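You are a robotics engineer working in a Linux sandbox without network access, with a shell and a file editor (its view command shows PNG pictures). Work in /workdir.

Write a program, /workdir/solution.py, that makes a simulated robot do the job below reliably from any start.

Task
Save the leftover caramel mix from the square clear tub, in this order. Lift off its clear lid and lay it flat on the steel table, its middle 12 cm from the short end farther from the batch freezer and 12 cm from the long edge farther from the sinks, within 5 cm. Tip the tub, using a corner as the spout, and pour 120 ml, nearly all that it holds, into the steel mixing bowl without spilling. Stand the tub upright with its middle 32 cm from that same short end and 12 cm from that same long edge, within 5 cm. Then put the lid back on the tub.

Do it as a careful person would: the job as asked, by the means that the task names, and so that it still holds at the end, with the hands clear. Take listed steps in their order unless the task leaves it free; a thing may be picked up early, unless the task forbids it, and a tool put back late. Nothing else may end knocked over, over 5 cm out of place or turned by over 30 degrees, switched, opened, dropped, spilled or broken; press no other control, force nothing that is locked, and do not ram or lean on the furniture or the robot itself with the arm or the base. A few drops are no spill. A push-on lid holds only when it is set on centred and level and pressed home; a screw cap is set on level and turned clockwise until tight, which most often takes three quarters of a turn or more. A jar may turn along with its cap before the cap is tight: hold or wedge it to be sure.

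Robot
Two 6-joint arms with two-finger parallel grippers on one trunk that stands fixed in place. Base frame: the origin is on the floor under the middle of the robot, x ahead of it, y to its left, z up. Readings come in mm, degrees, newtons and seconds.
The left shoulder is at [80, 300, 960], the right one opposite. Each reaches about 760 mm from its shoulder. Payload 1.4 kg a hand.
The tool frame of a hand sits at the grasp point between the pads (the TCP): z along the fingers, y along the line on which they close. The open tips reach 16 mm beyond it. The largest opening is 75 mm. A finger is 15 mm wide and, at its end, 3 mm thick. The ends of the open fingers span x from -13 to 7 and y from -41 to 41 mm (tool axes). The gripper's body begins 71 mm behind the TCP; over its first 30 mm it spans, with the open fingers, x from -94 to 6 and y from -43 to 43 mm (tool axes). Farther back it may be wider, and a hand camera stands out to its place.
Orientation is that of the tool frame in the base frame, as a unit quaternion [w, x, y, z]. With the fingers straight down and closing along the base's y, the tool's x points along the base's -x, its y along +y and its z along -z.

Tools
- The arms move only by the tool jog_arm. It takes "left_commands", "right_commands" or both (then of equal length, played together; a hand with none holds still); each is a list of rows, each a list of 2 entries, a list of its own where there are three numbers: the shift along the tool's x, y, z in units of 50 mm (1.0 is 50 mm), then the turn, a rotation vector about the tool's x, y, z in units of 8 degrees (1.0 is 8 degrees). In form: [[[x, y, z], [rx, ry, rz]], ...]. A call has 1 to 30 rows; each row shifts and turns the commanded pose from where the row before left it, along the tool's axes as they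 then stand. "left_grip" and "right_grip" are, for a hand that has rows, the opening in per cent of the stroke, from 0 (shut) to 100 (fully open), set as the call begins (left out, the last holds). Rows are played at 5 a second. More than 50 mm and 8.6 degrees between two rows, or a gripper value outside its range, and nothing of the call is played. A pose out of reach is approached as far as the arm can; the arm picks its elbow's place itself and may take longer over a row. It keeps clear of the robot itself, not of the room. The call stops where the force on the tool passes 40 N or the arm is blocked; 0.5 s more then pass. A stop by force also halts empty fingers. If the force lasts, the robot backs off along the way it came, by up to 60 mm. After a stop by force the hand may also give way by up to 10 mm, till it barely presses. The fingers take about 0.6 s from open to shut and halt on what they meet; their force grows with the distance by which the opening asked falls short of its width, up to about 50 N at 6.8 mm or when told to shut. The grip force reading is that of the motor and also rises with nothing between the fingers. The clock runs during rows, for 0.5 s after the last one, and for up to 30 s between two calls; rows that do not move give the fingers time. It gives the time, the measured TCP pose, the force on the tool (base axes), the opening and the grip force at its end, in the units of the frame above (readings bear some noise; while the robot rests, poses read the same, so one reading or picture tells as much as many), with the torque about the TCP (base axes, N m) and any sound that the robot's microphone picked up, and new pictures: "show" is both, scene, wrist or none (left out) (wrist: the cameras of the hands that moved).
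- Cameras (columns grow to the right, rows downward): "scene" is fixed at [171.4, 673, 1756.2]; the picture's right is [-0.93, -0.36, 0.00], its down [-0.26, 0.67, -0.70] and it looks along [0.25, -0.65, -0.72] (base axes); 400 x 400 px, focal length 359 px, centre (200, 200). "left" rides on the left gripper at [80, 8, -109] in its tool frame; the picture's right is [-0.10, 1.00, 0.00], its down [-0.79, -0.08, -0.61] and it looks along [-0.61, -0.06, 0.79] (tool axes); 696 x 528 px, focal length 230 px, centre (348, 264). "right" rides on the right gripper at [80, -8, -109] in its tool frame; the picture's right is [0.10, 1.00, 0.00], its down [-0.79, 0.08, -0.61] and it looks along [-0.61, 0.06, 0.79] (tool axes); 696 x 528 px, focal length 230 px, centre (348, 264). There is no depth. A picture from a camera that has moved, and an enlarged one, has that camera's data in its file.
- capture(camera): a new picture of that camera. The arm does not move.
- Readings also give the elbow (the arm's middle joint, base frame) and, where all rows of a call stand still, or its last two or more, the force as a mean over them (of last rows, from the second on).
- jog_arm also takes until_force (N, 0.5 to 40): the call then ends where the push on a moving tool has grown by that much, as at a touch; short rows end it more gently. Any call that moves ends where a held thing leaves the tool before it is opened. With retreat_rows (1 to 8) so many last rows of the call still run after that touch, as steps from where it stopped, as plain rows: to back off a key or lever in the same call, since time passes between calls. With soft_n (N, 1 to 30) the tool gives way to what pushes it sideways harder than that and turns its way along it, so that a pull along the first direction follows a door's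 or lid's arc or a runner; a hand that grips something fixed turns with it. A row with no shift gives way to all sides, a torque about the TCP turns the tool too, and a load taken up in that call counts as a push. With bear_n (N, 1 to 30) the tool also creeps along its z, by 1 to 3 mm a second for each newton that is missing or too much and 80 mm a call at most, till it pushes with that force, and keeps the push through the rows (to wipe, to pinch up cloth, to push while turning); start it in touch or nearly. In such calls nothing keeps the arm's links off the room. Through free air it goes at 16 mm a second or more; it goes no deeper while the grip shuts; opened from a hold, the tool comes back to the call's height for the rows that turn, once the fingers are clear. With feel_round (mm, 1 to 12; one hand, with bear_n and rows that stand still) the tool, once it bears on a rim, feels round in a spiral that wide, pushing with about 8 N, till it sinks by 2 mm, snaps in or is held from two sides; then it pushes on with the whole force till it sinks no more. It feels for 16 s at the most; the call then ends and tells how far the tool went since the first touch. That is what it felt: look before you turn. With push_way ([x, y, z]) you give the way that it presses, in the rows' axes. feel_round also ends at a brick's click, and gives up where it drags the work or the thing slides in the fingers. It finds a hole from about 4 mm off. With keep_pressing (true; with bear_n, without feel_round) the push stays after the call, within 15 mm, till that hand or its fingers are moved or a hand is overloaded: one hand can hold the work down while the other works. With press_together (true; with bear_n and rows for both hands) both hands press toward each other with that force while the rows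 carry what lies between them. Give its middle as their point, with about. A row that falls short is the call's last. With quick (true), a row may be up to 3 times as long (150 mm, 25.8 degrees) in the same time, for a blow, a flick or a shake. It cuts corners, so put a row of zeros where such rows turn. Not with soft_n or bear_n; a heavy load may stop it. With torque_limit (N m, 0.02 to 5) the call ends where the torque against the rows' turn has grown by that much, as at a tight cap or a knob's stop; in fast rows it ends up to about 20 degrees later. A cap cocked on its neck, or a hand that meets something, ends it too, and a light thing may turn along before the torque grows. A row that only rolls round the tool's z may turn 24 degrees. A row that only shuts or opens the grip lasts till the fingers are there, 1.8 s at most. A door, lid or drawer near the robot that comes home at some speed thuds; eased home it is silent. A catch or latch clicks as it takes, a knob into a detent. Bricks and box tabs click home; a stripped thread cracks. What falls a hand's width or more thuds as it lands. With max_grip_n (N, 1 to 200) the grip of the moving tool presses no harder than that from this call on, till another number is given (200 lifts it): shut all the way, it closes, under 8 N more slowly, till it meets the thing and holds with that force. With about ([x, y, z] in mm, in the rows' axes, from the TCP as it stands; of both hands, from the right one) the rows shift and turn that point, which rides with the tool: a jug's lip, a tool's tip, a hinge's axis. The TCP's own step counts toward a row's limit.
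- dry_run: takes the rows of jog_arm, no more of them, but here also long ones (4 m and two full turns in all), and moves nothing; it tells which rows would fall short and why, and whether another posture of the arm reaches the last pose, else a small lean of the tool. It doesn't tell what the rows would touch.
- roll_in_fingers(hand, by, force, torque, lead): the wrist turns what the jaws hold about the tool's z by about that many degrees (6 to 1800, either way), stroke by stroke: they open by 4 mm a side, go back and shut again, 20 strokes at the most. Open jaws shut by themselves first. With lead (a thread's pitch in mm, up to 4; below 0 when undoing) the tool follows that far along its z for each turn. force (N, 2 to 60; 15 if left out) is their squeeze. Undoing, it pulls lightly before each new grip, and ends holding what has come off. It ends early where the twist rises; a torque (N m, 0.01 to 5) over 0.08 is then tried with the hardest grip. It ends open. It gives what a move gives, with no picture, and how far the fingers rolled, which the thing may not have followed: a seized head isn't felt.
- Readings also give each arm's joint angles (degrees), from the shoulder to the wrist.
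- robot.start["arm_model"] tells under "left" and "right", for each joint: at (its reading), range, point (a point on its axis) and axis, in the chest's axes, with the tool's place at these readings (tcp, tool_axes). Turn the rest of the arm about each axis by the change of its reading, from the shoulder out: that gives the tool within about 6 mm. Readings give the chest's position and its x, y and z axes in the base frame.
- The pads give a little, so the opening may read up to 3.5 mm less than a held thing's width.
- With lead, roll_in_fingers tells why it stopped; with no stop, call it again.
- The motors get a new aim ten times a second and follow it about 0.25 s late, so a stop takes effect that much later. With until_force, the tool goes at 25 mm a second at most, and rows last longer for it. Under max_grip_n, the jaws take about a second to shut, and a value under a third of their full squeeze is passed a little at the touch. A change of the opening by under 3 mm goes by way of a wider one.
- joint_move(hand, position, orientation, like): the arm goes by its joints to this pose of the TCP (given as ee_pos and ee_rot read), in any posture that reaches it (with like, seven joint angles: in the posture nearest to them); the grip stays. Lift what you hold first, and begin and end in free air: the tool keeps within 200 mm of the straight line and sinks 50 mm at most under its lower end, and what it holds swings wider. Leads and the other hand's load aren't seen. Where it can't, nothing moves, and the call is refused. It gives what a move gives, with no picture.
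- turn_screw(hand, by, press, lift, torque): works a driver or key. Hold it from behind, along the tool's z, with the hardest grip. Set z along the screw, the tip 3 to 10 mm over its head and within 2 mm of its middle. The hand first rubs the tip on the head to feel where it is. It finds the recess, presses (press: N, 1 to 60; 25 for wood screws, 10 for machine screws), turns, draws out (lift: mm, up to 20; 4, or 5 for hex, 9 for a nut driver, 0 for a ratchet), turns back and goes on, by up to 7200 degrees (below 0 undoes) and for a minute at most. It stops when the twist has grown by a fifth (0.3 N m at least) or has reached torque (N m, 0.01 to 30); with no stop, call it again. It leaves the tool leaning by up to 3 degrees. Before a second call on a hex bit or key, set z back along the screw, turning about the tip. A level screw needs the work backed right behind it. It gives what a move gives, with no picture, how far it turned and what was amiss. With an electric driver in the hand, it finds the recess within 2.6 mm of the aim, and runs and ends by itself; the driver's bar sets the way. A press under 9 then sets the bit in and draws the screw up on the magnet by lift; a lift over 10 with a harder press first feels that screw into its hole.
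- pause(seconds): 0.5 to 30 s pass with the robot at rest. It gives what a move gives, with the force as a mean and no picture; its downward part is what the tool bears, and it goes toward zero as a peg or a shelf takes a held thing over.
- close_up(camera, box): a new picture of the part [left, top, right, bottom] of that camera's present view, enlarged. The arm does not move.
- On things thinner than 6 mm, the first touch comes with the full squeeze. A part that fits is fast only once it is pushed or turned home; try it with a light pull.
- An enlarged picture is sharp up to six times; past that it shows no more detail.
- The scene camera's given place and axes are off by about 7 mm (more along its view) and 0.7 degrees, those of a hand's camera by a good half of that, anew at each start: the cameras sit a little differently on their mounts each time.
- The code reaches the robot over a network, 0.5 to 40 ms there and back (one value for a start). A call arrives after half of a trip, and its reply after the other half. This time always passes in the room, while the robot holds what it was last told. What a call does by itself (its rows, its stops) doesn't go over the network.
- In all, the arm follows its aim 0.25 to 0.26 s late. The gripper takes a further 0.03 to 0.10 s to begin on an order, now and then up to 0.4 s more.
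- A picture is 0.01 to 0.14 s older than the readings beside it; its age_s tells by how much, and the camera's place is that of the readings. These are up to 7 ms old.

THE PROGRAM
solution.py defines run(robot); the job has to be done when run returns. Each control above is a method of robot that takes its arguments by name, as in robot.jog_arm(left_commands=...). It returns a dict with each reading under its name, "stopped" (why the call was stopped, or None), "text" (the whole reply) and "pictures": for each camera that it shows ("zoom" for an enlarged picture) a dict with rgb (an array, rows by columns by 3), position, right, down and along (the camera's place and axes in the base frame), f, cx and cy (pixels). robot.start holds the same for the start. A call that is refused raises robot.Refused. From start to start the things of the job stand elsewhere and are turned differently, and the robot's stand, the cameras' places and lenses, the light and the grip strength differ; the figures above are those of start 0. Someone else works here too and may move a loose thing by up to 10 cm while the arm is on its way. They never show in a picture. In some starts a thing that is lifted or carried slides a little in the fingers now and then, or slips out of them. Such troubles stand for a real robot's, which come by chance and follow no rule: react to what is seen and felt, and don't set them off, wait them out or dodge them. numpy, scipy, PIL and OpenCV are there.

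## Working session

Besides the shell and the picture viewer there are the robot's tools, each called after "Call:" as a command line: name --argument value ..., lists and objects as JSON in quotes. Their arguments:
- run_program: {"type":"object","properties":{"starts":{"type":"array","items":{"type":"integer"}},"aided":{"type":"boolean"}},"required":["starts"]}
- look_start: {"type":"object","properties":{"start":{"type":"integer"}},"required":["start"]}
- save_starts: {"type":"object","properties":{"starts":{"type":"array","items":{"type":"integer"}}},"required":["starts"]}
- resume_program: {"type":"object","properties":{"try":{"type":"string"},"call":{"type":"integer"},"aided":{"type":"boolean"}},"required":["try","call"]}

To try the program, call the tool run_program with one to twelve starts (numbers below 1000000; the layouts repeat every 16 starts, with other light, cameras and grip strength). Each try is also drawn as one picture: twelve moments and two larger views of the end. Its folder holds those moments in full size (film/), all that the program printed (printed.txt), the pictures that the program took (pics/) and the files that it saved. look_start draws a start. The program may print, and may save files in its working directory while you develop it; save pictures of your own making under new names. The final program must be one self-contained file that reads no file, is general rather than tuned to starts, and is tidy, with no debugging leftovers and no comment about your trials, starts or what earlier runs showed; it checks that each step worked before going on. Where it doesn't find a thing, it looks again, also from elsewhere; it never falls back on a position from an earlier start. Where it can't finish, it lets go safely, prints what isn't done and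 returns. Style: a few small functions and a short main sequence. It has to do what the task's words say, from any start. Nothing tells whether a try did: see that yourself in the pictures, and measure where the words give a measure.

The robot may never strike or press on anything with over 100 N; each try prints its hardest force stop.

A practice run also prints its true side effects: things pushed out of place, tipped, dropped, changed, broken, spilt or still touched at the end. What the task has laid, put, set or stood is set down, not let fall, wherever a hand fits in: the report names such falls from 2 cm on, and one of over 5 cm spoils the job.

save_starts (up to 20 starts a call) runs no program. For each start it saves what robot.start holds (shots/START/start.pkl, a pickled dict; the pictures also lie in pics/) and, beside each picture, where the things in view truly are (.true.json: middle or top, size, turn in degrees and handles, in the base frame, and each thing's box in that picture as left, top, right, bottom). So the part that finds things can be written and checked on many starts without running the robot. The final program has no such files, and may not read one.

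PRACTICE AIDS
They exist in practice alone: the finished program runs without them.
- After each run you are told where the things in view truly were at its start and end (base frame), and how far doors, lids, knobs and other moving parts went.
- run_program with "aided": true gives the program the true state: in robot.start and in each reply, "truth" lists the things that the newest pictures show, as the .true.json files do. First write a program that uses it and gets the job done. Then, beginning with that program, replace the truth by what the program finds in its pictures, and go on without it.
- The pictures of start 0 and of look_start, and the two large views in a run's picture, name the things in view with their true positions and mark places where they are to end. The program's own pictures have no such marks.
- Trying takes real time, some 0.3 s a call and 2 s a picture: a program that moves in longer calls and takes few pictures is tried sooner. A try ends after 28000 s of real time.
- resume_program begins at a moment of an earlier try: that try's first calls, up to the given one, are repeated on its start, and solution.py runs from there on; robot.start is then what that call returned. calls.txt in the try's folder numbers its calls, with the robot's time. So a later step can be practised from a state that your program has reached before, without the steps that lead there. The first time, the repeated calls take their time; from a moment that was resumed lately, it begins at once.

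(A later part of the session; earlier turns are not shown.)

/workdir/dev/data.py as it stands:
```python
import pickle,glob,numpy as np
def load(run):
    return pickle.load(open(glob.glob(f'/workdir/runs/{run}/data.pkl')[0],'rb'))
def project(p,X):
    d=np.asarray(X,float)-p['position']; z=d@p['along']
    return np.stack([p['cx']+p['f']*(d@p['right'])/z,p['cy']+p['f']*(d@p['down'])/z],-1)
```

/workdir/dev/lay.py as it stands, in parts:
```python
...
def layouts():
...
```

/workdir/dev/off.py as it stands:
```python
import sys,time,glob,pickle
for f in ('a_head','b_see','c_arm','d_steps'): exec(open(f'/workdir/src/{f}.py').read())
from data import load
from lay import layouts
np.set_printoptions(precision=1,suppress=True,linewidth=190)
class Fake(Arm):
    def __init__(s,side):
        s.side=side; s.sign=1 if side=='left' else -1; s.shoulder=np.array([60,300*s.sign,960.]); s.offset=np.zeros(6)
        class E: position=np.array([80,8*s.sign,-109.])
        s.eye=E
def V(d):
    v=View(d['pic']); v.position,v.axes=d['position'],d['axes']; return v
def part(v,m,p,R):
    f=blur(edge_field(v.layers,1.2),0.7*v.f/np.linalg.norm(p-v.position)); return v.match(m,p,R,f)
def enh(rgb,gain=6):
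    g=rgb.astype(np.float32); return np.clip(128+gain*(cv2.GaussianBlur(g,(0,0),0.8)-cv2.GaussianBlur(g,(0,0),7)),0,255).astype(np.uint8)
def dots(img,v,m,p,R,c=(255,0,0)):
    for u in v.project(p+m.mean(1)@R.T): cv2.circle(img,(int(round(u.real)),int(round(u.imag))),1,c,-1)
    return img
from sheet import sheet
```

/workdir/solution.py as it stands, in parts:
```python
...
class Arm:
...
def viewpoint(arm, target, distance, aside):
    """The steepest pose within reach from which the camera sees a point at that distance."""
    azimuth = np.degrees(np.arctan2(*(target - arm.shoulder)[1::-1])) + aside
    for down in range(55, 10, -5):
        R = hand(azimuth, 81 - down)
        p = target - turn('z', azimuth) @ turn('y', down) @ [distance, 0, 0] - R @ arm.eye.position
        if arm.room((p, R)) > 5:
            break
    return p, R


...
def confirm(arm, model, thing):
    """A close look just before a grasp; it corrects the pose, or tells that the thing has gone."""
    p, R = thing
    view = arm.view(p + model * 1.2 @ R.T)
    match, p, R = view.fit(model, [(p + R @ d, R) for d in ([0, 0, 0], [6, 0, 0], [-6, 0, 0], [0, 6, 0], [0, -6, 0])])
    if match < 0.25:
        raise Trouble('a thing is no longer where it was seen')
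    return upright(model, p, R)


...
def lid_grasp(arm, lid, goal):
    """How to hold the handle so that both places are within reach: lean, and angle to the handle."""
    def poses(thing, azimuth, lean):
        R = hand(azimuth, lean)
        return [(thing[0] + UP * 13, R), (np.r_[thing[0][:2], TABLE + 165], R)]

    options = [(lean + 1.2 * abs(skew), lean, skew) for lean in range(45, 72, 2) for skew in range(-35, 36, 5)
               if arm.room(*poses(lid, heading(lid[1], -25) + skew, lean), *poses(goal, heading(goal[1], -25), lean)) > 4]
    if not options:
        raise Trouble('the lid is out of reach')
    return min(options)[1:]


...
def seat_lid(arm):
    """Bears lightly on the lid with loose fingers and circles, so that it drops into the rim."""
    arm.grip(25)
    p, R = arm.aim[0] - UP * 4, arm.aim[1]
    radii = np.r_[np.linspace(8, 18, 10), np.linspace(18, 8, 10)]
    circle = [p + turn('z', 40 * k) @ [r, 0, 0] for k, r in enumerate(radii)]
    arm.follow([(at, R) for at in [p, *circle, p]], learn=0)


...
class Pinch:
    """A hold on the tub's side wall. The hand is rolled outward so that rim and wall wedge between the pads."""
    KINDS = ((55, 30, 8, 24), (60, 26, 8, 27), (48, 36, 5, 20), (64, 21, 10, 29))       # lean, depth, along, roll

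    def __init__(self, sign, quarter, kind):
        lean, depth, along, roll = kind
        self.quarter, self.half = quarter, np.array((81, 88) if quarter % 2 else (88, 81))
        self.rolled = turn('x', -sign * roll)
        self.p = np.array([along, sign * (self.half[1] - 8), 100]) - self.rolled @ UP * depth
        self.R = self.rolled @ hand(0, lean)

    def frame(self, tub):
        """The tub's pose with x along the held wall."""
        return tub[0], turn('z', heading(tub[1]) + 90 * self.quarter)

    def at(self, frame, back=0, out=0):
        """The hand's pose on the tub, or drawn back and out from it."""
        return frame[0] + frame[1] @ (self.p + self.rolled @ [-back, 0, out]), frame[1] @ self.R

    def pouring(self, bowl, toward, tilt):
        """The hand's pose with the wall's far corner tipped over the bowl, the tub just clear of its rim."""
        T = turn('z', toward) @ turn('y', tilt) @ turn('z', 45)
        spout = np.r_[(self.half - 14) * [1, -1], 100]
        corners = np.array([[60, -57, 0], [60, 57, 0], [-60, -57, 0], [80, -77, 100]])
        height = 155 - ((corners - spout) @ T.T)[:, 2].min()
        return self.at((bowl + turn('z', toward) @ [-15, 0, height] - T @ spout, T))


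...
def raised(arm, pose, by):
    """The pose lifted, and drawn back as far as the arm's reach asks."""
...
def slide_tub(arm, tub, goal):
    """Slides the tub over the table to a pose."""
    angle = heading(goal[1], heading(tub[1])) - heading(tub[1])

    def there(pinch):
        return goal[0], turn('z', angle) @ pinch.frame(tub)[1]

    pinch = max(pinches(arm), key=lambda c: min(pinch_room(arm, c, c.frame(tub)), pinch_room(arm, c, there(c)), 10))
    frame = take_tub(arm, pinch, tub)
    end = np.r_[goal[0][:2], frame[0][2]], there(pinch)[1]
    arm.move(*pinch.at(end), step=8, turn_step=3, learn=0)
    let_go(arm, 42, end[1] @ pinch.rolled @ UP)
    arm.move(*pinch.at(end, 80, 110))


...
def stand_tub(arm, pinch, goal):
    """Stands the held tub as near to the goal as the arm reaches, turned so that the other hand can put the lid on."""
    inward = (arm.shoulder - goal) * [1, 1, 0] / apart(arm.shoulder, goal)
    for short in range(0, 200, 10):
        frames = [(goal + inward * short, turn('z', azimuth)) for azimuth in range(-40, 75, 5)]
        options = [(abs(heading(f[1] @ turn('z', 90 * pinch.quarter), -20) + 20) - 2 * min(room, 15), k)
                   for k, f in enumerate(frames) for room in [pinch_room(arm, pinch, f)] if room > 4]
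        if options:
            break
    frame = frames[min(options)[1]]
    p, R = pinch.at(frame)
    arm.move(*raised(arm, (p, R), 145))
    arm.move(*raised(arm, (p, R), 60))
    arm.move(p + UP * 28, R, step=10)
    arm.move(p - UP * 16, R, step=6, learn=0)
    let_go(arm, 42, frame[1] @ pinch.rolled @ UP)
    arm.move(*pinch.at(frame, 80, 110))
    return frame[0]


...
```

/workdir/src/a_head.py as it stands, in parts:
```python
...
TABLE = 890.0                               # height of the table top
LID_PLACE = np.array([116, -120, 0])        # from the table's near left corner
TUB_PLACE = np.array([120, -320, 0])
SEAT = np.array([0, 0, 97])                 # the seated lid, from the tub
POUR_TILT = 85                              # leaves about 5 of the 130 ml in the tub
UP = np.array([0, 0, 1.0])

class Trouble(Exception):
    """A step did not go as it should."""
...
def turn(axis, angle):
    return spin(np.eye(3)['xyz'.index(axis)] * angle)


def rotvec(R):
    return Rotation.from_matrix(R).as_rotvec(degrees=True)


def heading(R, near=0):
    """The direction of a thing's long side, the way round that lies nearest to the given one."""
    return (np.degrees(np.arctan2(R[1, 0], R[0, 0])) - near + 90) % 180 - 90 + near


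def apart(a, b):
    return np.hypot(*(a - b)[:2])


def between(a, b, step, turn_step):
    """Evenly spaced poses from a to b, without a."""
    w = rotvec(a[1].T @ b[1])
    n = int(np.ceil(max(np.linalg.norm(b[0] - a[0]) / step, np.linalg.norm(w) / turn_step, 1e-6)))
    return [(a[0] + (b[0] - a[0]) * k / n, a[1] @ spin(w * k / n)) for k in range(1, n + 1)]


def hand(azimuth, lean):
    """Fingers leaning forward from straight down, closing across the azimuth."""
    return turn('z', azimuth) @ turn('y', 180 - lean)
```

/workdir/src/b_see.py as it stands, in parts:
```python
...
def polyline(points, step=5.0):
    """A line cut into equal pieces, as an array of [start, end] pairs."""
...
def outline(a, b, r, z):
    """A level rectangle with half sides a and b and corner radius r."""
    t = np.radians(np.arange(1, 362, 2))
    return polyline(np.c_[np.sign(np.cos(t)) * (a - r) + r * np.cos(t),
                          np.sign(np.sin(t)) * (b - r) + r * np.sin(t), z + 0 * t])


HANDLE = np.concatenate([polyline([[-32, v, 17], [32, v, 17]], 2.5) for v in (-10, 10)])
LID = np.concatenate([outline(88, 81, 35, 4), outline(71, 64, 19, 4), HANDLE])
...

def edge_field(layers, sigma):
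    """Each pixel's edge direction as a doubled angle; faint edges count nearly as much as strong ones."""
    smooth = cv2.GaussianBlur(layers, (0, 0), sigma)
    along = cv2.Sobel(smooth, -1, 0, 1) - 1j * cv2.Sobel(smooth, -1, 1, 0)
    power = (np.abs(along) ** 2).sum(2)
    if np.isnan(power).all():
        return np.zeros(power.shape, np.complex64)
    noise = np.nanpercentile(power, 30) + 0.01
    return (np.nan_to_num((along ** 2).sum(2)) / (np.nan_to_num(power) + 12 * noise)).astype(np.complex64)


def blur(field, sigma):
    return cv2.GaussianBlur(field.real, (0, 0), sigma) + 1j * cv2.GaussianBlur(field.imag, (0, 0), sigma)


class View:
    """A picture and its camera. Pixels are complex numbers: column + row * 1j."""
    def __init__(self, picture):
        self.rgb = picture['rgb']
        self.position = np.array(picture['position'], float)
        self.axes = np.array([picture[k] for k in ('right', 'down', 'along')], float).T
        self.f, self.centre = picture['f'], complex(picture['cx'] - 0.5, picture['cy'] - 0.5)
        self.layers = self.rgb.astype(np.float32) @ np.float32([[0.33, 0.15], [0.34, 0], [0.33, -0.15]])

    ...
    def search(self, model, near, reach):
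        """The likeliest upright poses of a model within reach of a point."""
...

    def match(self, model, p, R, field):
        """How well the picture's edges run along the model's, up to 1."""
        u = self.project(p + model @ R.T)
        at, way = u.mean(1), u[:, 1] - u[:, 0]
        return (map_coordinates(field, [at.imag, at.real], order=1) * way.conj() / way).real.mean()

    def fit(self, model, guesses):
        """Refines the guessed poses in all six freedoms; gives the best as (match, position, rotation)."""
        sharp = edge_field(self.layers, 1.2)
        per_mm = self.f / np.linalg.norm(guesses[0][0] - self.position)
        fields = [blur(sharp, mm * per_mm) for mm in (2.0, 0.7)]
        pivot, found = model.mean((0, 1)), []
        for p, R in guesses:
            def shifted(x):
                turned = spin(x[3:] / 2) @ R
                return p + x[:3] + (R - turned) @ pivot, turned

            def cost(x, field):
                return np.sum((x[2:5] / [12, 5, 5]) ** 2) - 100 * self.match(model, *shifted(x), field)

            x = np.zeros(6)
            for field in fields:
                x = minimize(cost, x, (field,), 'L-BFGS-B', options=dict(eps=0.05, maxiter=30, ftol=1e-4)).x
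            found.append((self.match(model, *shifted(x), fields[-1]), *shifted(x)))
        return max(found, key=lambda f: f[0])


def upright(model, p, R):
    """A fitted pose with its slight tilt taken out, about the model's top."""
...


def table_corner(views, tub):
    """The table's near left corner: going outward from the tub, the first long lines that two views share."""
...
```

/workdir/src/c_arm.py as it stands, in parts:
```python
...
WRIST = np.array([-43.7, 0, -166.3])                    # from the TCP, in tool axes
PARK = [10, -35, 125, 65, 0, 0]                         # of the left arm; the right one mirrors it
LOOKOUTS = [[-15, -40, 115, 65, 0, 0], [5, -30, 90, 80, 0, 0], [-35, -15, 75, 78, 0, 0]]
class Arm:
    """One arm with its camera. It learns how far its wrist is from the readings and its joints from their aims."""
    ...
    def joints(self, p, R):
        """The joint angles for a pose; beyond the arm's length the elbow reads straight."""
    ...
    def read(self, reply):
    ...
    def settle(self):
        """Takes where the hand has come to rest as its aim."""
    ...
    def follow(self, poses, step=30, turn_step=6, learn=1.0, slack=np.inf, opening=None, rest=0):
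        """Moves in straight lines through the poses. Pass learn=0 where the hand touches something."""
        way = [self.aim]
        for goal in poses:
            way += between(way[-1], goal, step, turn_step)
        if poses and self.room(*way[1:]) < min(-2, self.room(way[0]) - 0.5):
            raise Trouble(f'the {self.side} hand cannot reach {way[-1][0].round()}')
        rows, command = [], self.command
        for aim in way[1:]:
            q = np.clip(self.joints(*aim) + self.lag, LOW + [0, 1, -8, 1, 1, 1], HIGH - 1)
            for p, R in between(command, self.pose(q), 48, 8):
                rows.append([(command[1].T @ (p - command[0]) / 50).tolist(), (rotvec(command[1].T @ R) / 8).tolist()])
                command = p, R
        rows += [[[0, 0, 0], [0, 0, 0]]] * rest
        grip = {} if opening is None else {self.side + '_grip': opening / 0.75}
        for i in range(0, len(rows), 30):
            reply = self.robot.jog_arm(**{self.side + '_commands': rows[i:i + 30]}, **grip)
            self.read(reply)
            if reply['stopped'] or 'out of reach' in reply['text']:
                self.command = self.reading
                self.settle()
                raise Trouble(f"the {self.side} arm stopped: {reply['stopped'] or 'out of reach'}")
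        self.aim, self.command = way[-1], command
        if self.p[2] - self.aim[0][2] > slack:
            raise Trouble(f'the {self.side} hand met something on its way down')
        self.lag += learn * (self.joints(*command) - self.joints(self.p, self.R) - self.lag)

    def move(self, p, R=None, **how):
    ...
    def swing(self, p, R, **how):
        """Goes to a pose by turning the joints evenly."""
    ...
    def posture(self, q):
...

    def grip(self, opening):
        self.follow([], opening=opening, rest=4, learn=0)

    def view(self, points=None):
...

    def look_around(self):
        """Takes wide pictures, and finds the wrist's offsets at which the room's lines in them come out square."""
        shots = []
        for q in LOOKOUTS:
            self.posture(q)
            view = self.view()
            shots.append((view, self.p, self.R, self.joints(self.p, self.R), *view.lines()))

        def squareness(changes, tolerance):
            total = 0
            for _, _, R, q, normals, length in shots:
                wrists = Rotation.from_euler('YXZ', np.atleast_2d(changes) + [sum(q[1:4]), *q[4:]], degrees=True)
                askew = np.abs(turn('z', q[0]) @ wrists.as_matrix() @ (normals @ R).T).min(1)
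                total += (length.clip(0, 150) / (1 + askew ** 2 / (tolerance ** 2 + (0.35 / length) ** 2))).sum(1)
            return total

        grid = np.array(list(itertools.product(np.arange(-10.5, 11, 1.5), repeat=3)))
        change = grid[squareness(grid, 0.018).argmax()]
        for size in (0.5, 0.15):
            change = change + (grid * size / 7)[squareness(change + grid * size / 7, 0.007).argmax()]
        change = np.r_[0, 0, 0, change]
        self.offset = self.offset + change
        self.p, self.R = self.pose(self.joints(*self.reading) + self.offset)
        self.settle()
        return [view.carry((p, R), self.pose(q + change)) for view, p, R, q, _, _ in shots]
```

```bash
cd /workdir/src && cp -r /workdir/src /workdir/dev/src_v1 && python3 - <<'E'
import re
s=open('b_see.py').read()
a=s.index('HANDLE = '); b=s.index('def edge_field')
s=s[:a]+'''HANDLE = polyline([[-30, -9.3, 17], [30, -9.3, 17], [30, 9.3, 17], [-30, 9.3, 17], [-30, -9.3, 17]], 2.5)
LID = np.concatenate([outline(88, 81, 35, 4), outline(71, 64, 19, 4), HANDLE])
RIM = np.concatenate([outline(88, 81, 35, 99), outline(73.5, 66.5, 20, 99)])
CARAMEL = outline(66, 59, 21, 14)
FULL_TUB = np.concatenate([RIM, CARAMEL])
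CLOSED_TUB = np.concatenate([LID + SEAT, CARAMEL])
BOWL = outline(129, 129, 129, 123)


'''+s[b:]
s=s.replace('''    def match(self, model, p, R, field):
        """How well the picture's edges run along the model's, up to 1."""
''','''    def match(self, model, p, R, field=None):
        """How well the picture's edges run along the model's, up to 1."""
        field = self.fields[-1] if field is None else field
''')
s=s.replace("        fields = [blur(sharp, mm * per_mm) for mm in (2.0, 0.7)]","        self.fields = [blur(sharp, mm * per_mm) for mm in (2.0, 0.7)]")
s=s.replace("            for field in fields:\n","            for field in self.fields:\n").replace("*shifted(x), fields[-1]), *shifted(x)))","*shifted(x)), *shifted(x)))")
s=s.replace("        self.layers = self.rgb","        self.fields = None\n        self.layers = self.rgb")
open('b_see.py','w').write(s)

s=open('c_arm.py').read()
s=s.replace("PARK = [10, -35, 125, 65, 0, 0]                         # of","PARK = [10, -40, 108, 70, 0, 0]                         # of")
s=s.replace('''        if self.p[2] - self.aim[0][2] > slack:''','''        if self.picked and opening is None and self.gap < 6:
            self.settle()
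            raise Trouble(f'the {self.side} hand lost what it held')
        if self.p[2] - self.aim[0][2] > slack:''')
s=s.replace('''    def grip(self, opening):
        self.follow([], opening=opening, rest=4, learn=0)
''','''    def raised(self, pose, by):
        """The pose lifted, and drawn back as far as the arm's reach asks."""
        for back in range(0, 200, 10):
            high = pose[0] + [-back, 0, by], pose[1]
            if self.room(high) > 3:
                break
        return high

    def hover(self, p, R):
        """Comes down to just above a pose."""
        for height in (50, 30, 15):
            self.move(*self.raised((p, R), height), step=20 if height == 50 else 8, learn=0.8, slack=20)

    def touch_down(self, p, R):
        """Goes on down to the pose and a little beyond, in small steps, until the hand meets something."""
        for height in (8, 3, -2, -7, -12):
            self.move(p + UP * height, R, learn=0)
            if self.p[2] - self.aim[0][2] > 6:
                break

    def grip(self, opening):
        self.follow([], opening=opening, rest=4, learn=0)

    def grasp(self, least, most):
        self.grip(0)
        if not least < self.gap < most:
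            raise Trouble(f'the {self.side} hand missed its hold')
        self.picked = self.p, self.aim[1]

    def let_go(self):
        """Opens the fingers and draws the hand out along them, then up clear of the things."""
        self.picked = None
        self.grip(42)
        self.settle()
        across = self.R[:, 1]
        out = self.p + 65 * (UP - across * across[2]), self.R
        self.move(*self.raised(out, 0), step=9, learn=0.5)
        self.move(*self.raised(out, max(TABLE + 180 - out[0][2], 0)))

    def withdraw(self):
        """Puts back what the hand still holds, lets go and parks."""
        if self.picked and self.gap > 6:
            self.move(*self.raised(self.picked, 155))
            self.hover(*self.picked)
            self.touch_down(*self.picked)
        if self.picked or self.p[2] < TABLE + 170:
            self.let_go()
        self.posture(PARK)
''')
a=s.index('    def look_around')
open('c_arm.py','w').write(s)
E
cat > d_steps.py <<'E'
# ---------------------------------------------------------------- finding things

def viewpoint(arm, target, distance, aside):
    """The steepest pose within reach from which the camera sees a point at that distance."""
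    azimuth = np.degrees(np.arctan2(*(target - arm.shoulder)[1::-1])) + aside
    for down in range(55, 10, -5):
        R = hand(azimuth, 81 - down)
        p = target - turn('z', azimuth) @ turn('y', down) @ [distance, 0, 0] - R @ arm.eye.position
        if arm.room((p, R)) > 5:
            break
    return p, R


def spot(arm, model, near):
    """The upright pose of a thing near a point as the camera sees it from where it is, or None."""
    for scale in (1.5, 2.8, 1.5):
        view = arm.view(near + model * [scale, scale, 1])
        match, p, R = view.fit(model, view.search(model, near, 80 * scale))
        if model is LID:
            match = min(match, 2 * view.match(HANDLE, p, R))
        if scale > 2:
            near = np.r_[p[:2], near[2]]
        elif match > 0.42 and apart(p, near) < 45:
            return upright(model, p, R)
    return None


def find(arm, name, model, *places, plausible=lambda p: True):
    """Looks for a thing at each of the places, and then again from other sides."""
    for distance, aside in ((340, 0), (350, 15), (350, -15), (430, 0)):
        for near in places:
            arm.swing(*viewpoint(arm, near + model.mean((0, 1)) * 0.8, distance, aside))
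            thing = spot(arm, model, near)
            if thing and plausible(thing[0]):
                return thing
    raise Trouble(f'the {name} was not found')


def confirm(arm, model, thing):
    """A close look on the way to a thing; it corrects the pose, or tells that the thing has been moved."""
    view = arm.view(thing[0] + model * 1.3 @ thing[1].T)
    match, p, R = view.fit(model, [thing, *view.search(model, thing[0], 110)])
    p, R = upright(model, p, R)
    if match < 0.25 or apart(p, thing[0]) > 25:
        raise Trouble('a thing is no longer where it was seen')
    return p, turn('z', heading(R, np.degrees(np.arctan2(thing[1][1, 0], thing[1][0, 0]))))


def clear_of(thing, radius, height, *poses):
    """Whether the gripper's body and its camera stay out of an upright cylinder at these poses."""
    points = np.concatenate([p + GRIPPER @ R.T for p, R in poses]) - thing
    return ((np.hypot(points[:, 0], points[:, 1]) > radius) | (points[:, 2] > height)).all()


# ---------------------------------------------------------------- the lid

def on_tub(lid):
    return lid[2] > TABLE + 50


def lid_grasp(arm, lid, goal, tub):
    """The hand's lean, and its angle to the handle, with which both places are within reach."""
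    def reaches(thing, skew, lean):
        R = hand(heading(thing[1], -25) + skew, lean)
        low, high = (thing[0] + UP * 13, R), (np.r_[thing[0][:2], CARRY], R)
        return arm.room(low, high) > 3 and (on_tub(thing[0]) or clear_of(tub, 115, 110, low))

    options = [(lean + 1.2 * abs(skew), lean, skew) for lean in range(45, 80 if on_tub(lid[0]) else TABLE_LEAN + 1, 2)
               if reaches(goal, 0, min(lean, TABLE_LEAN)) for skew in range(-40, 41, 5) if reaches(lid, skew, lean)]
    if not options:
        raise Trouble('the lid is out of reach')
    return min(options)[1:]


def look_down(arm, p, azimuth, lean, **how):
    arm.move(*arm.raised((p + turn('z', azimuth) @ [-65, 0, 0], hand(azimuth, min(lean, 50))), 100), **how)


def take_lid(arm, lid, goal, tub):
    """Lifts the lid by its handle; gives the hand's lean and how far ahead of the lid's middle it holds."""
    lean, skew = lid_grasp(arm, lid, goal, tub)
    azimuth = heading(lid[1], -25) + skew
    look_down(arm, lid[0], azimuth, lean, opening=70)
    lid = confirm(arm, LID, lid)
    azimuth = heading(lid[1], azimuth - skew) + skew
    p, R = lid[0] + UP * 16, hand(azimuth, lean)
    arm.hover(p, R)
    arm.touch_down(p, R)
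    arm.grasp(12, 24)
    ahead = (turn('z', -azimuth) @ (arm.p - p))[0]
    arm.move(p + UP * 25, step=8)
    if not on_tub(p):
        arm.shift(away(p, tub, 215), step=10)
    arm.move(*arm.raised(arm.aim, CARRY - arm.aim[0][2]), step=15)
    return min(lean, TABLE_LEAN), ahead


def put_lid(arm, goal, lean, ahead):
    """Sets the held lid down; the hand still holds it."""
    azimuth = heading(goal[1], -25)
    p, R = goal[0] + turn('z', azimuth) @ [ahead, 0, 16], hand(azimuth, lean)
    arm.move(*arm.raised((p, R), CARRY - p[2]))
    arm.hover(p, R)
    arm.touch_down(p, R)


def seat_lid(arm):
    """Bears lightly on the lid with loose fingers and circles, so that it drops into the rim."""
    arm.picked = None
    arm.grip(25)
    p, R = arm.aim[0] - UP * 4, arm.aim[1]
    radii = np.r_[np.linspace(8, 18, 10), np.linspace(18, 8, 10)]
    circle = [p + turn('z', 40 * k) @ [r, 0, 0] for k, r in enumerate(radii)]
    arm.follow([(at, R) for at in [p, *circle, p]], learn=0)


# ---------------------------------------------------------------- the tub

class Pinch:
    """A hold on the tub's side wall. The hand is rolled outward so that rim and wall wedge between the pads."""
    KINDS = ((55, 30, 8, 24), (60, 26, 8, 27), (48, 36, 5, 20), (64, 21, 10, 29))       # lean, depth, along, roll

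    def __init__(self, arm, quarter, kind):
        lean, depth, along, roll = kind
        self.arm, self.quarter, self.half = arm, quarter, np.array((81, 88) if quarter % 2 else (88, 81))
        self.rolled = turn('x', -arm.sign * roll)
        self.p = np.array([along, arm.sign * (self.half[1] - 8), 100]) - self.rolled @ UP * depth
        self.R = self.rolled @ hand(0, lean)

    def frame(self, tub):
        """The tub's pose with x along the held wall."""
        return tub[0], turn('z', heading(tub[1]) + 90 * self.quarter)

    def at(self, frame, back=0, out=0):
        """The hand's pose on the tub, or drawn back and out from it."""
        return frame[0] + frame[1] @ (self.p + self.rolled @ [-back, 0, out]), frame[1] @ self.R

    def room(self, frame, bowl):
        """The joints' room for this hold, up to 10 degrees; below zero where the bowl is in the way."""
        if not clear_of(bowl, 142, 132, self.at(frame), self.at(frame, 0, 30)):
            return -1
        return min(self.arm.room(self.at(frame), self.at(frame, 0, 65), self.at(frame, 80, 110)), 10)

    def pouring(self, target, toward, tilt):
        """The hand's pose with the wall's far corner tipped over a point, the tub just clear of the bowl's rim."""
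        T = turn('z', toward) @ turn('y', tilt) @ turn('z', 45)
        spout = np.r_[(self.half - 14) * [1, -1], 100]
        corners = np.array([[60, -57, 0], [60, 57, 0], [-60, -57, 0], [80, -77, 100]])
        height = 155 + max(45 - tilt, 0) / 2 - ((corners - spout) @ T.T)[:, 2].min()
        return self.at((target + turn('z', toward) @ [-15, 0, height] - T @ spout, T))

    def aim_pour(self, bowl):
        """The point in the bowl and the direction for which the pour is within reach, or None."""
        for short in (0, 20, 40, 55):
            target = bowl - [short, 0, 0]
            room, toward = max((self.arm.room(*(self.pouring(target, toward, t) for t in (10, 45, 92))), toward)
                               for toward in range(-115, -40, 5))
            if room > 4:
                return target, toward
        return None


def pinches(arm):
    return [Pinch(arm, quarter, kind) for kind in Pinch.KINDS for quarter in (0, 1, -1)]


def pouring_pinch(arm, tub, bowl):
    """A pinch with which the tub can be taken, lifted past the bowl and poured, or None."""
    ranked = sorted(((pinch.room(pinch.frame(tub), bowl), pinch) for pinch in pinches(arm)), key=lambda c: -c[0])
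    return next((pinch for room, pinch in ranked if room > 3 and apart(tub[0], bowl) > 245 and pinch.aim_pour(bowl)), None)


def take_tub(pinch, model, tub):
    """Pinches the tub's wall; gives the tub's pose with x along that wall."""
    arm, frame = pinch.arm, pinch.frame(tub)
    arm.move(*pinch.at(frame, 80, 110), opening=42)
    p, R = confirm(arm, model, tub)
    frame = p, R @ tub[1].T @ frame[1]
    arm.move(*pinch.at(frame, 0, 85))
    arm.move(*pinch.at(frame, 0, 58), step=10, learn=0.7)
    arm.move(*pinch.at(frame, 0, 8), step=10, learn=0.7, slack=16)
    arm.move(*pinch.at(frame), step=10, learn=0, slack=16)
    arm.grasp(10, 22)
    return frame


def slide_tub(arms, model, tub, goal, bowl):
    """Slides the tub over the table to a pose."""
    angle = heading(goal[1], heading(tub[1])) - heading(tub[1])

    def there(pinch):
        return goal[0], turn('z', angle) @ pinch.frame(tub)[1]

    room, pinch = max(((min(c.room(c.frame(tub), bowl), c.room(there(c), bowl)), c) for c in pinches(arms)), key=lambda c: c[0])
    if room < 0:
        raise Trouble('the tub is out of reach')
    frame = take_tub(pinch, model, tub)
    pinch.arm.move(*pinch.at((np.r_[goal[0][:2], frame[0][2]], there(pinch)[1])), step=8, turn_step=3, learn=0)
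    pinch.arm.let_go()


def pour(pinch, bowl):
    """Lifts the held tub and tips it over the bowl until nearly all has run out; gives the bowl's place."""
    arm, start, tilt = pinch.arm, pinch.arm.aim, POUR_TILT
    for height in (20, 40, 70, 100, 155):
        arm.move(*arm.raised(start, height), step=12)
    aim = pinch.aim_pour(bowl)
    arm.follow([pinch.pouring(*aim, t) for t in (10, 25, 40)], step=20, turn_step=4)
    for _ in range(8):
        arm.move(*pinch.pouring(*aim, 45), step=15, turn_step=2)
        seen = spot(arm, BOWL, bowl)
        if not seen or not pinch.aim_pour(seen[0]):
            raise Trouble('the bowl is no longer under the tub')
        if apart(seen[0], bowl) > 20:
            bowl = np.r_[seen[0][:2], bowl[2]]
            aim = pinch.aim_pour(bowl)
            continue
        rest = caramel_left(pinch)
        if rest < 14 or tilt > 95:
            break
        for t in (55, 65, tilt - 6, tilt):
            arm.move(*pinch.pouring(*aim, t), step=10, turn_step=1.5)
        arm.robot.pause(seconds=5)
        arm.follow([pinch.pouring(*aim, t) for t in (65, 50)], step=20, turn_step=4)
        tilt += 3
    arm.follow([pinch.pouring(*aim, t) for t in (25, 10)], step=20, turn_step=5)
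    return bowl


def caramel_left(pinch):
    pinch.arm.robot.pause(seconds=2)
    pinch.arm.view()
    return 130


def stand_tub(pinch, goal, bowl):
    """Stands the held tub as near to the goal as the arm reaches, turned so that the other hand can put the lid on."""
    arm = pinch.arm
    for shift in sorted(itertools.product(range(-200, 101, 10), range(-150, 11, 10), [0]), key=np.linalg.norm):
        frames = [(goal + shift, turn('z', azimuth)) for azimuth in range(-40, 75, 5)]
        options = [(abs(heading(frame[1] @ turn('z', 90 * pinch.quarter), -20) + 20) - 2 * room, k)
                   for k, frame in enumerate(frames) for room in [pinch.room(frame, bowl)] if room > 4]
        if options:
            break
    else:
        raise Trouble("the tub's place is out of reach")
    pose = pinch.at(frames[min(options)[1]])
    arm.move(*arm.raised(pose, 160))
    arm.hover(*pose)
    arm.touch_down(*pose)
    arm.let_go()
    return goal + shift


# ---------------------------------------------------------------- the job

def first_sight(view, model, near):
    return view.fit(model, view.search(model, np.array([*near, TABLE]), 220))[1]


class Job:
    """The steps. Each one looks, returns True if it sees its work done, and otherwise does the next part of it.

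    Places are kept as the left camera sees them; the right one sees them shifted by self.shift.
    """

    def __init__(self, robot):
        self.left, self.right = Arm(robot, 'left'), Arm(robot, 'right')
        self.tub = self.lid = self.bowl = self.lid_goal = self.tub_goal = self.corner = None
        self.shift, self.poured = np.zeros(3), False

    def survey(self):
        """find the tub, the bowl and the table's corner"""
        for arm in (self.left, self.right):
            arm.move(np.r_[arm.p[0] - 15, arm.p[1], max(arm.p[2], TABLE + 80)])
            arm.posture(PARK)
        self.bowl = first_sight(self.right.look_around()[1], BOWL, (520, -280))
        self.right.posture(PARK)
        views = self.left.look_around()
        self.tub = find(self.left, 'tub', CLOSED_TUB, first_sight(views[2], CLOSED_TUB, (520, 20)))
        self.corner = table_corner(views, self.tub[0])
        self.lid = self.tub[0] + SEAT, self.tub[1]
        self.lid_goal, self.tub_goal = self.corner + LID_PLACE, self.corner + TUB_PLACE
        return True

    def find_lid(self):
        tub = self.tub[0]
        self.lid = find(self.left, 'lid', LID, self.lid[0], tub + SEAT, tub + [0, 170, 0], self.lid_goal, tub,
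                        plausible=lambda p: on_tub(p) == (apart(p, tub) < 130))

    def find_tub(self, model):
        self.tub = find(self.left, 'tub', model, np.r_[self.tub[0][:2], self.corner[2]], self.tub_goal - [0, 100, 0])

    def lid_to_table(self):
        goal = self.lid_goal + away(self.lid_goal, self.tub[0], 190, 30), np.eye(3)
        put_lid(self.left, goal, *take_lid(self.left, self.lid, goal, self.tub[0]))
        self.lid = goal
        self.left.let_go()

    def lay_lid(self):
        """lay the lid at its place on the table"""
        self.find_lid()
        if not on_tub(self.lid[0]) and apart(self.lid[0], self.lid_goal) < 38:
            return True
        if on_tub(self.lid[0]):
            self.tub = self.lid[0] - SEAT, self.lid[1]
        self.lid_to_table()

    def empty_tub(self):
        """pour the caramel into the bowl"""
        if self.poured:
            return True
        self.find_tub(FULL_TUB)
        self.left.posture(PARK)
        self.bowl = find(self.right, 'bowl', BOWL, self.bowl, self.tub[0] - [0, 300, 0])[0]
        tub = find(self.right, 'tub', FULL_TUB, np.r_[self.tub[0][:2], self.bowl[2]])
        self.shift = np.clip(tub[0] - self.tub[0], -45, 45)
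        pinch = pouring_pinch(self.right, tub, self.bowl)
        if pinch:
            table = take_tub(pinch, FULL_TUB, tub)[0][2]
            self.bowl = pour(pinch, np.r_[self.bowl[:2], table])
            self.poured = True
            place = stand_tub(pinch, np.r_[(self.tub_goal + self.shift)[:2], table], self.bowl)
            self.tub = place - self.shift, self.tub[1]
        self.right.posture(PARK)
        if not pinch:
            self.make_room(tub)

    def make_room(self, tub):
        """Slides the tub with the left hand by as little as lets the right one take it."""
        moves = itertools.product(range(-120, 61, 20), range(0, 161, 20), range(-30, 31, 15))
        for x, y, angle in sorted(moves, key=np.linalg.norm):
            R, goal = turn('z', angle) @ tub[1], self.tub[0] + [x, y, 0]
            if goal[0] > self.corner[0] + 75 and apart(goal, self.lid[0]) > 195 and \
                    all(pouring_pinch(self.right, (tub[0] + [x, y, 0] + d, R), self.bowl) for d in ([0, -18, 0], [12, 0, 0])):
                slide_tub(self.left, FULL_TUB, self.tub, (goal, R), self.bowl - self.shift)
                self.tub = goal, R
                return
        raise Trouble('there is no place from which the tub can be poured')

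    def place_tub(self):
        """stand the tub at its place"""
        self.find_tub(RIM)
        if apart(self.tub[0], self.tub_goal) < 28 and -55 < heading(self.tub[1], -20) < 15:
            return True
        slide_tub(self.left, RIM, self.tub, (self.tub_goal, turn('z', -15)), self.bowl - self.shift)
        self.tub = self.tub_goal, self.tub[1]

    def close_tub(self):
        """put the lid back on the tub"""
        self.find_lid()
        if on_tub(self.lid[0]):
            return True
        if not self.place_tub():
            return False
        hold = take_lid(self.left, self.lid, (self.tub[0] + SEAT, self.tub[1]), self.tub[0])
        look_down(self.left, self.tub[0] + SEAT, heading(self.tub[1], -25), hold[0])
        self.tub = confirm(self.left, RIM, self.tub)
        put_lid(self.left, (self.tub[0] + SEAT, self.tub[1]), *hold)
        self.lid = self.tub[0] + SEAT, self.tub[1]
        seat_lid(self.left)
        self.left.let_go()

    def attempt(self, step):
        """Repeats a step until it is seen to be done; after any trouble the hands first let go and withdraw."""
        for _ in range(7):
            try:
                if step():
                    return True
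            except (Trouble, self.left.robot.Refused) as trouble:
                print(f'Trouble: {trouble}')
                self.withdraw()
        return False

    def withdraw(self):
        for arm in (self.left, self.right):
            try:
                arm.withdraw()
            except (Trouble, arm.robot.Refused) as trouble:
                print(f'Trouble while withdrawing: {trouble}')


def run(robot):
    job = Job(robot)
    steps = [job.survey, job.lay_lid, job.empty_tub, job.place_tub, job.close_tub]
    while steps and job.attempt(steps[0]):
        steps.pop(0)
    job.withdraw()
    print('Not done: ' + '; '.join(step.__doc__ for step in steps) if steps else 'Done.')
E
python3 - <<'E'
s=open('/workdir/src/a_head.py').read()
s=s.replace("LID_PLACE = np.array([116, -120, 0]) ","LID_PLACE = np.array([118, -120, 0]) ")
s=s.replace("POUR_TILT = 85                              # leaves about 5 of the 130 ml in the tub\n","""CARRY = TABLE + 163                         # height of the hand that carries the lid
TABLE_LEAN = 55                             # a hand that leans more has its camera on the table
POUR_TILT = 72                              # leaves about 10 of the 130 ml in the tub
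""")
s=s.replace('''def between(''','''def away(p, other, distance, most=np.inf):
    """The level shift that takes a point at least that far from another."""
    return (p - other) * [1, 1, 0] / apart(p, other) * np.clip(distance - apart(p, other), 0, most)


def between(''')
open('/workdir/src/a_head.py','w').write(s)
s=open('/workdir/src/c_arm.py').read()
s=s.replace("PARK = [","GRIPPER = np.array([*itertools.product((6, -20, -45, -70), (-43, 43), (-71, -101)), (90, -20, -109), (90, 20, -109)])\nPARK = [",1)
open('/workdir/src/c_arm.py','w').write(s)
E
cat > z_dev.py <<'E'


# ================= development diagnostics (not part of the final program)
import pickle, traceback, sys
np.set_printoptions(precision=1, suppress=True, linewidth=200)
KNOWN, DATA, CLOCK, TARGET = {}, [], [0, 0], [None]
PEEK = PROBE = False
def log(*a):
    with open('log.txt', 'a') as f: print(f'[{CLOCK[1]:3d} {CLOCK[0]:5.1f}]', *a, file=f)
_print = print
def print(*a, **k):
    _print(*a, **k)
    if 'file' not in k: log('PRINT', *a)
def state():
    return ' | '.join(f"{n[:5]} {[int(c) for c in KNOWN[n]['centre']]} y{KNOWN[n]['yaw']:.0f} t{KNOWN[n]['tilt']}" for n in ('pan lid', 'clear tub', 'steel mixing bowl') if n in KNOWN)
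class Spy:
    def __init__(s, robot):
        s.robot, s.start, s.Refused = robot, robot.start, robot.Refused; s.take(robot.start)
    def take(s, r):
        for t in r.get('truth') or []: KNOWN[t['name']] = t
        CLOCK[0] = r.get('time_s', CLOCK[0])
    def __getattr__(s, n):
        def call(**k):
            r = getattr(s.robot, n)(**k); s.take(r); CLOCK[1] += 1
            t = r['text'].lower()
            if r.get('stopped') or 'sound' in t or 'heard' in t or 'reach' in t:
                log('REPLY', ' / '.join(l for l in r['text'].split('\n') if not l.startswith(('left_', 'right_', 'chest', 'time_s')))[:500])
            return r
        return call
def model_name(m):
    return next((k for k, v in globals().items() if v is m), '?')
def callers():
    return [f.name for f in traceback.extract_stack()[:-2] if f.name not in ('move', 'shift', 'follow', 'swing', 'posture', 'grip', '<genexpr>', 'confirm_')]
_fit, _follow, _init, _run, _confirm, _left = View.fit, Arm.follow, View.__init__, run, confirm, caramel_left
def init(s, picture):
    _init(s, picture); s.raw = picture
def keep(v, **k):
    DATA.append(dict(pic=v.raw, position=v.position, axes=v.axes, truth=dict(KNOWN), call=CLOCK[1], **k))
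def fit(s, model, guesses, *a, **k):
    r = _fit(s, model, guesses, *a, **k); name = model_name(model); who = callers()[-1]
    t = KNOWN.get({'LID': 'pan lid', 'BOWL': 'steel mixing bowl'}.get(name, 'clear tub')); p, R = upright(model, *r[1:3]); e = ''
    if t: e = f"err {p - (np.array(t['centre']) - [0, 0, t['size'][2] / 2])} yaw {heading(R, t['yaw']) - t['yaw']:.1f}"
    log(f'FIT {len(DATA)} {who} {name} {r[0]:.2f}', f'hd {s.match(HANDLE, *r[1:]):.2f}' if name == 'LID' else '', f'{p} h{heading(R):.0f} tilt {rotvec(r[2] @ turn("z", -np.degrees(np.arctan2(r[2][1,0], r[2][0,0]))))[:2]}', e, '::', state())
    keep(s, who=who, name=name, guesses=guesses, result=r)
    return r
def confirm_(arm, model, thing):
    r = _confirm(arm, model, thing); TARGET[0] = model, r; return r
def follow(s, poses, **k):
    try: _follow(s, poses, **k)
    finally: log('  ', s.side[0], *callers()[-2:], s.aim[0], 'err', s.p - s.aim[0], 'rot', rotvec(s.R @ s.aim[1].T), 'gap', s.gap, 'room', round(s.room(s.aim)))
    who = callers()
    if PROBE and TARGET[0] and (who[-1] in ('hover', 'take_tub') or who[-1] == 'grasp'):
        m, (p, R) = TARGET[0]
        keep(s.view(p + m * 1.3 @ R.T), who='probe', name=model_name(m), result=(0, p, R), tcp=s.p, where=who[-2:])
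    if who[-1] in ('grasp', 'let_go', 'seat_lid', 'withdraw'): TARGET[0] = None
    if KNOWN and PEEK and (k.get('opening') is not None and not poses or who[-1] == 'seat_lid'):
        s.robot.capture(camera='scene'); log('     true', state(), 'tcp', s.p)
def caramel_left(pinch):
    r = _left(pinch); arm = pinch.arm; v = arm.view()
    keep(v, who='pool', name='', pinch=(pinch.p, pinch.R, pinch.half), hand=(arm.p, arm.R), result=r); log('POOL', r, state())
    return r
View.fit, Arm.follow, View.__init__, confirm = fit, follow, init, confirm_
def run(robot):
    try: _run(Spy(robot))
    except BaseException: print(traceback.format_exc()[-700:])
    pickle.dump(DATA, open('data.pkl', 'wb'))
E
cat > build.sh <<'E'
#!/bin/bash
cd /workdir/src
cat a_head.py b_see.py c_arm.py d_steps.py > ../solution.py
if [ "$1" != final ]; then cat z_dev.py >> ../solution.py; for x in "$@"; do echo "$x" >> ../solution.py; done; fi
python -m py_compile ../solution.py && wc -l ../solution.py; rm -rf ../__pycache__
E
./build.sh "PEEK = PROBE = True"; python3 -m pyflakes ../solution.py 2>/dev/null | head
cd ../dev && cat > t13.py <<'E'
exec(open('off.py').read())
Rr=Fake('right'); L=Fake('left')
for l in layouts():
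    tub=(l['tub'],turn('z',l['yaw'])); t0=time.time(); c=pouring_pinch(Rr,tub,l['bowl'])
    print(l['s'],lid_grasp(L,(l['tub']+SEAT,tub[1]),(l['corner']+LID_PLACE,np.eye(3)),l['tub']),lid_grasp(L,(l['corner']+LID_PLACE,np.eye(3)),(l['corner']+TUB_PLACE+SEAT,turn('z',-20)),l['corner']+TUB_PLACE),c and (c.quarter,c.p,c.aim_pour(l['bowl'])[1]),round(time.time()-t0,2))
for s in (0,1,3):
    st=pickle.load(open(f'../shots/{s}/start.pkl','rb')); p=np.array(st['right_ee_pos']); a=Rr.joints(np.r_[p[0]-15,p[1],max(p[2],970)],hand(0,0)); b=np.multiply(PARK,[-1,1,1,1,1,1])
    print([Rr.pose(a+(b-a)*k/4)[0].round().tolist() for k in range(5)])
E
python3 t13.py
```

```text
869 ../solution.py
0 (45, 0) (45, 0) (0, array([  8. , -61.2,  76.8]), -65) 0.06
1 (51, 0) (53, 0) (0, array([  8. , -60.8,  72.6]), -70) 0.05
2 (47, 0) (45, 0) None 0.05
3 (45, 0) (45, 0) (0, array([  8. , -60.8,  72.6]), -75) 0.06
4 (63, 0) (47, 0) (0, array([  8. , -60.8,  72.6]), -80) 0.06
5 (47, 0) (45, 0) (0, array([  8. , -60.8,  72.6]), -70) 0.06
6 (45, 0) (45, 0) (0, array([  8. , -60.8,  72.6]), -80) 0.06
7 (45, 0) (45, 0) (0, array([  8. , -60.8,  72.6]), -70) 0.06
8 (77, 10) (47, 0) (1, array([  8. , -67.8,  72.6]), -75) 0.06
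9 (55, 0) (45, 0) None 0.05
10 (45, 0) (45, 0) (0, array([  8. , -60.8,  72.6]), -75) 0.06
11 (45, 0) (45, 0) (0, array([  8. , -60.8,  72.6]), -65) 0.06
12 (67, 0) (45, 0) (1, array([  5. , -67.7,  66.2]), -80) 0.06
13 (45, 0) (45, 0) (0, array([  8. , -60.8,  72.6]), -75) 0.06
14 (45, 0) (45, 0) (0, array([  8. , -60.8,  72.6]), -65) 0.06
15 (61, 0) (45, 0) (0, array([  5. , -60.7,  66.2]), -70) 0.06
[[274.0, -377.0, 970.0], [275.0, -367.0, 1005.0], [269.0, -356.0, 1039.0], [258.0, -344.0, 1071.0], [241.0, -332.0, 1102.0]]
[[290.0, -300.0, 970.0], [287.0, -310.0, 1005.0], [277.0, -319.0, 1039.0], [262.0, -327.0, 1072.0], [241.0, -332.0, 1102.0]]
[[223.0, -461.0, 1034.0], [235.0, -429.0, 1053.0], [242.0, -397.0, 1069.0], [244.0, -364.0, 1086.0], [241.0, -332.0, 1102.0]]
```

```bash
cd /workdir/src && python3 - <<'E'
s=open('d_steps.py').read()
s=s.replace("low, high = (thing[0] + UP * 13, R), (np.r_[thing[0][:2], CARRY], R)","low, high = (thing[0] + UP * 13, R), (thing[0] + UP * 50, R)")
s=s.replace("""    options = [(lean + 1.2 * abs(skew), lean, skew) for lean in range(45, 80 if on_tub(lid[0]) else TABLE_LEAN + 1, 2)
""","""    options = [(lean + 1.5 * max(lean - TABLE_LEAN, 0) + abs(skew), lean, skew)
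               for lean in range(45, 80 if on_tub(lid[0]) else TABLE_LEAN + 1, 2)
""")
open('d_steps.py','w').write(s)
E
./build.sh "PEEK = PROBE = True"; cd ../dev; python3 t13.py | cut -c1-22 | head -16 | tr '\n' ';'
```

```text
870 ../solution.py
0 (45, 0) (45, 0) (0, ;1 (49, 0) (51, 0) (0, ;2 (45, 0) (45, 0) None;3 (45, 0) (45, 0) (0, ;4 (57, -10) (45, 0) (0;5 (45, 0) (45, 0) (0, ;6 (45, 0) (45, 0) (0, ;7 (45, 0) (45, 0) (0, ;8 (57, 40) (45, 0) (1,;9 (53, 0) (45, 0) None;10 (45, 0) (45, 0) (0,;11 (45, 0) (45, 0) (0,;12 (55, 15) (45, 0) (1;13 (45, 0) (45, 0) (0,;14 (45, 0) (45, 0) (0,;15 (55, -10) (45, 0) (;
```

Call:
run_program --starts '[0,8,12,4]' --aided true

```text
start 0: the program ran to its end; ended at 566 s after 451 calls; force stops 0; side effects: none; picture: runs/019_start0/film.png
truly, at the start (base frame, mm): pan lid middle [514.0, 12.0, 996.0], turned -8.0 degrees; prep table front edge top [504.0, -135.0, 890.0], turned -90.0 degrees; clear tub middle [514.0, 12.0, 940.0], turned -9.0 degrees; steel mixing bowl middle [530.0, -240.0, 952.0], turned -90.0 degrees; ice cream scoop middle [675.0, 260.0, 903.0], turned -86.0 degrees
truly, at the end (base frame, mm): pan lid middle [505.0, 99.0, 996.0], turned -11.0 degrees; prep table front edge top [504.0, -135.0, 890.0], turned -90.0 degrees; clear tub middle [504.0, 100.0, 940.0], turned -11.0 degrees; steel mixing bowl middle [530.0, -240.0, 952.0], turned -90.0 degrees
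truly, parts that move: kitchen scale tare button slides from 0 (shut) to 2 (open) mm: -0 at the start, -0 to -0 on the way, -0 at the end
Trouble: a thing is no longer where it was seen
Trouble: a thing is no longer where it was seen
Trouble: a thing is no longer where it was seen
Trouble: the left hand missed its hold
Trouble: a thing is no longer where it was seen
Done.

start 8: the program ran to its end; ended at 332 s after 206 calls; force stops 0; side effects: none; picture: runs/019_start8/film.png
truly, at the start (base frame, mm): pan lid middle [614.0, 4.0, 996.0], turned 91.0 degrees; prep table front edge top [604.0, -135.0, 890.0], turned -90.0 degrees; clear tub middle [614.0, 4.0, 940.0], turned 91.0 degrees; steel mixing bowl middle [595.0, -320.0, 952.0], turned -87.0 degrees; ice cream scoop middle [775.0, 260.0, 903.0], turned -86.0 degrees
truly, at the end (base frame, mm): pan lid middle [611.0, 294.0, 899.0], turned -179.0 degrees; prep table front edge top [604.0, -135.0, 890.0], turned -90.0 degrees; clear tub middle [627.0, 102.0, 940.0], turned 150.0 degrees; steel mixing bowl middle [595.0, -320.0, 952.0], turned -87.0 degrees
truly, parts that move: kitchen scale tare button slides from 0 (shut) to 2 (open) mm: -0 at the start, -0 to -0 on the way, -0 at the end
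Trouble: the tub is out of reach
Trouble: the tub is out of reach
Trouble: the tub is out of reach
Trouble: the tub is out of reach
Trouble: the tub is out of reach
Trouble: the tub is out of reach
Trouble: the left hand cannot reach [ 743.   29. 1043.]
Not done: stand the tub at its place; put the lid back on the tub

start 12: the program ran to its end; ended at 397 s after 291 calls; force stops 0; side effects: none; picture: runs/019_start12/film.png
truly, at the start (base frame, mm): pan lid middle [566.0, -16.0, 996.0], turned -82.0 degrees; prep table front edge top [504.0, -135.0, 890.0], turned -90.0 degrees; clear tub middle [566.0, -16.0, 940.0], turned -82.0 degrees; steel mixing bowl middle [490.0, -297.0, 952.0], turned -175.0 degrees; ice cream scoop middle [675.0, 260.0, 903.0], turned -86.0 degrees
truly, at the end (base frame, mm): pan lid middle [505.0, 117.0, 996.0], turned -47.0 degrees; prep table front edge top [504.0, -135.0, 890.0], turned -90.0 degrees; clear tub middle [505.0, 116.0, 940.0], turned -47.0 degrees; steel mixing bowl middle [490.0, -297.0, 952.0], turned -175.0 degrees
truly, parts that move: kitchen scale tare button slides from 0 (shut) to 2 (open) mm: -0 at the start, -0 to -0 on the way, -0 at the end
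Trouble: the left arm stopped: stopped in row 4 (left hand): the held thing left the tool; the commanded pose is now the measured one
Trouble: a thing is no longer where it was seen
Done.

start 4: the program ran to its end; ended at 328 s after 205 calls; force stops 0; side effects: none; picture: runs/019_start4/film.png
truly, at the start (base frame, mm): pan lid middle [589.0, -56.0, 996.0], turned -10.0 degrees; prep table front edge top [604.0, -135.0, 890.0], turned -90.0 degrees; clear tub middle [589.0, -56.0, 940.0], turned -10.0 degrees; steel mixing bowl middle [586.0, -355.0, 952.0], turned 5.0 degrees; ice cream scoop middle [775.0, 260.0, 903.0], turned -86.0 degrees
truly, at the end (base frame, mm): pan lid middle [597.0, 294.0, 899.0], turned 0.0 degrees; prep table front edge top [604.0, -135.0, 890.0], turned -90.0 degrees; clear tub middle [634.0, 91.0, 940.0], turned -36.0 degrees; steel mixing bowl middle [586.0, -355.0, 952.0], turned 5.0 degrees
Trouble: the tub is out of reach
Trouble: the tub is out of reach
Trouble: the tub is out of reach
Trouble: the tub is out of reach
Trouble: the tub is out of reach
Trouble: the tub is out of reach
Trouble: the tub is out of reach
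Not done: stand the tub at its place; put the lid back on the tub
```

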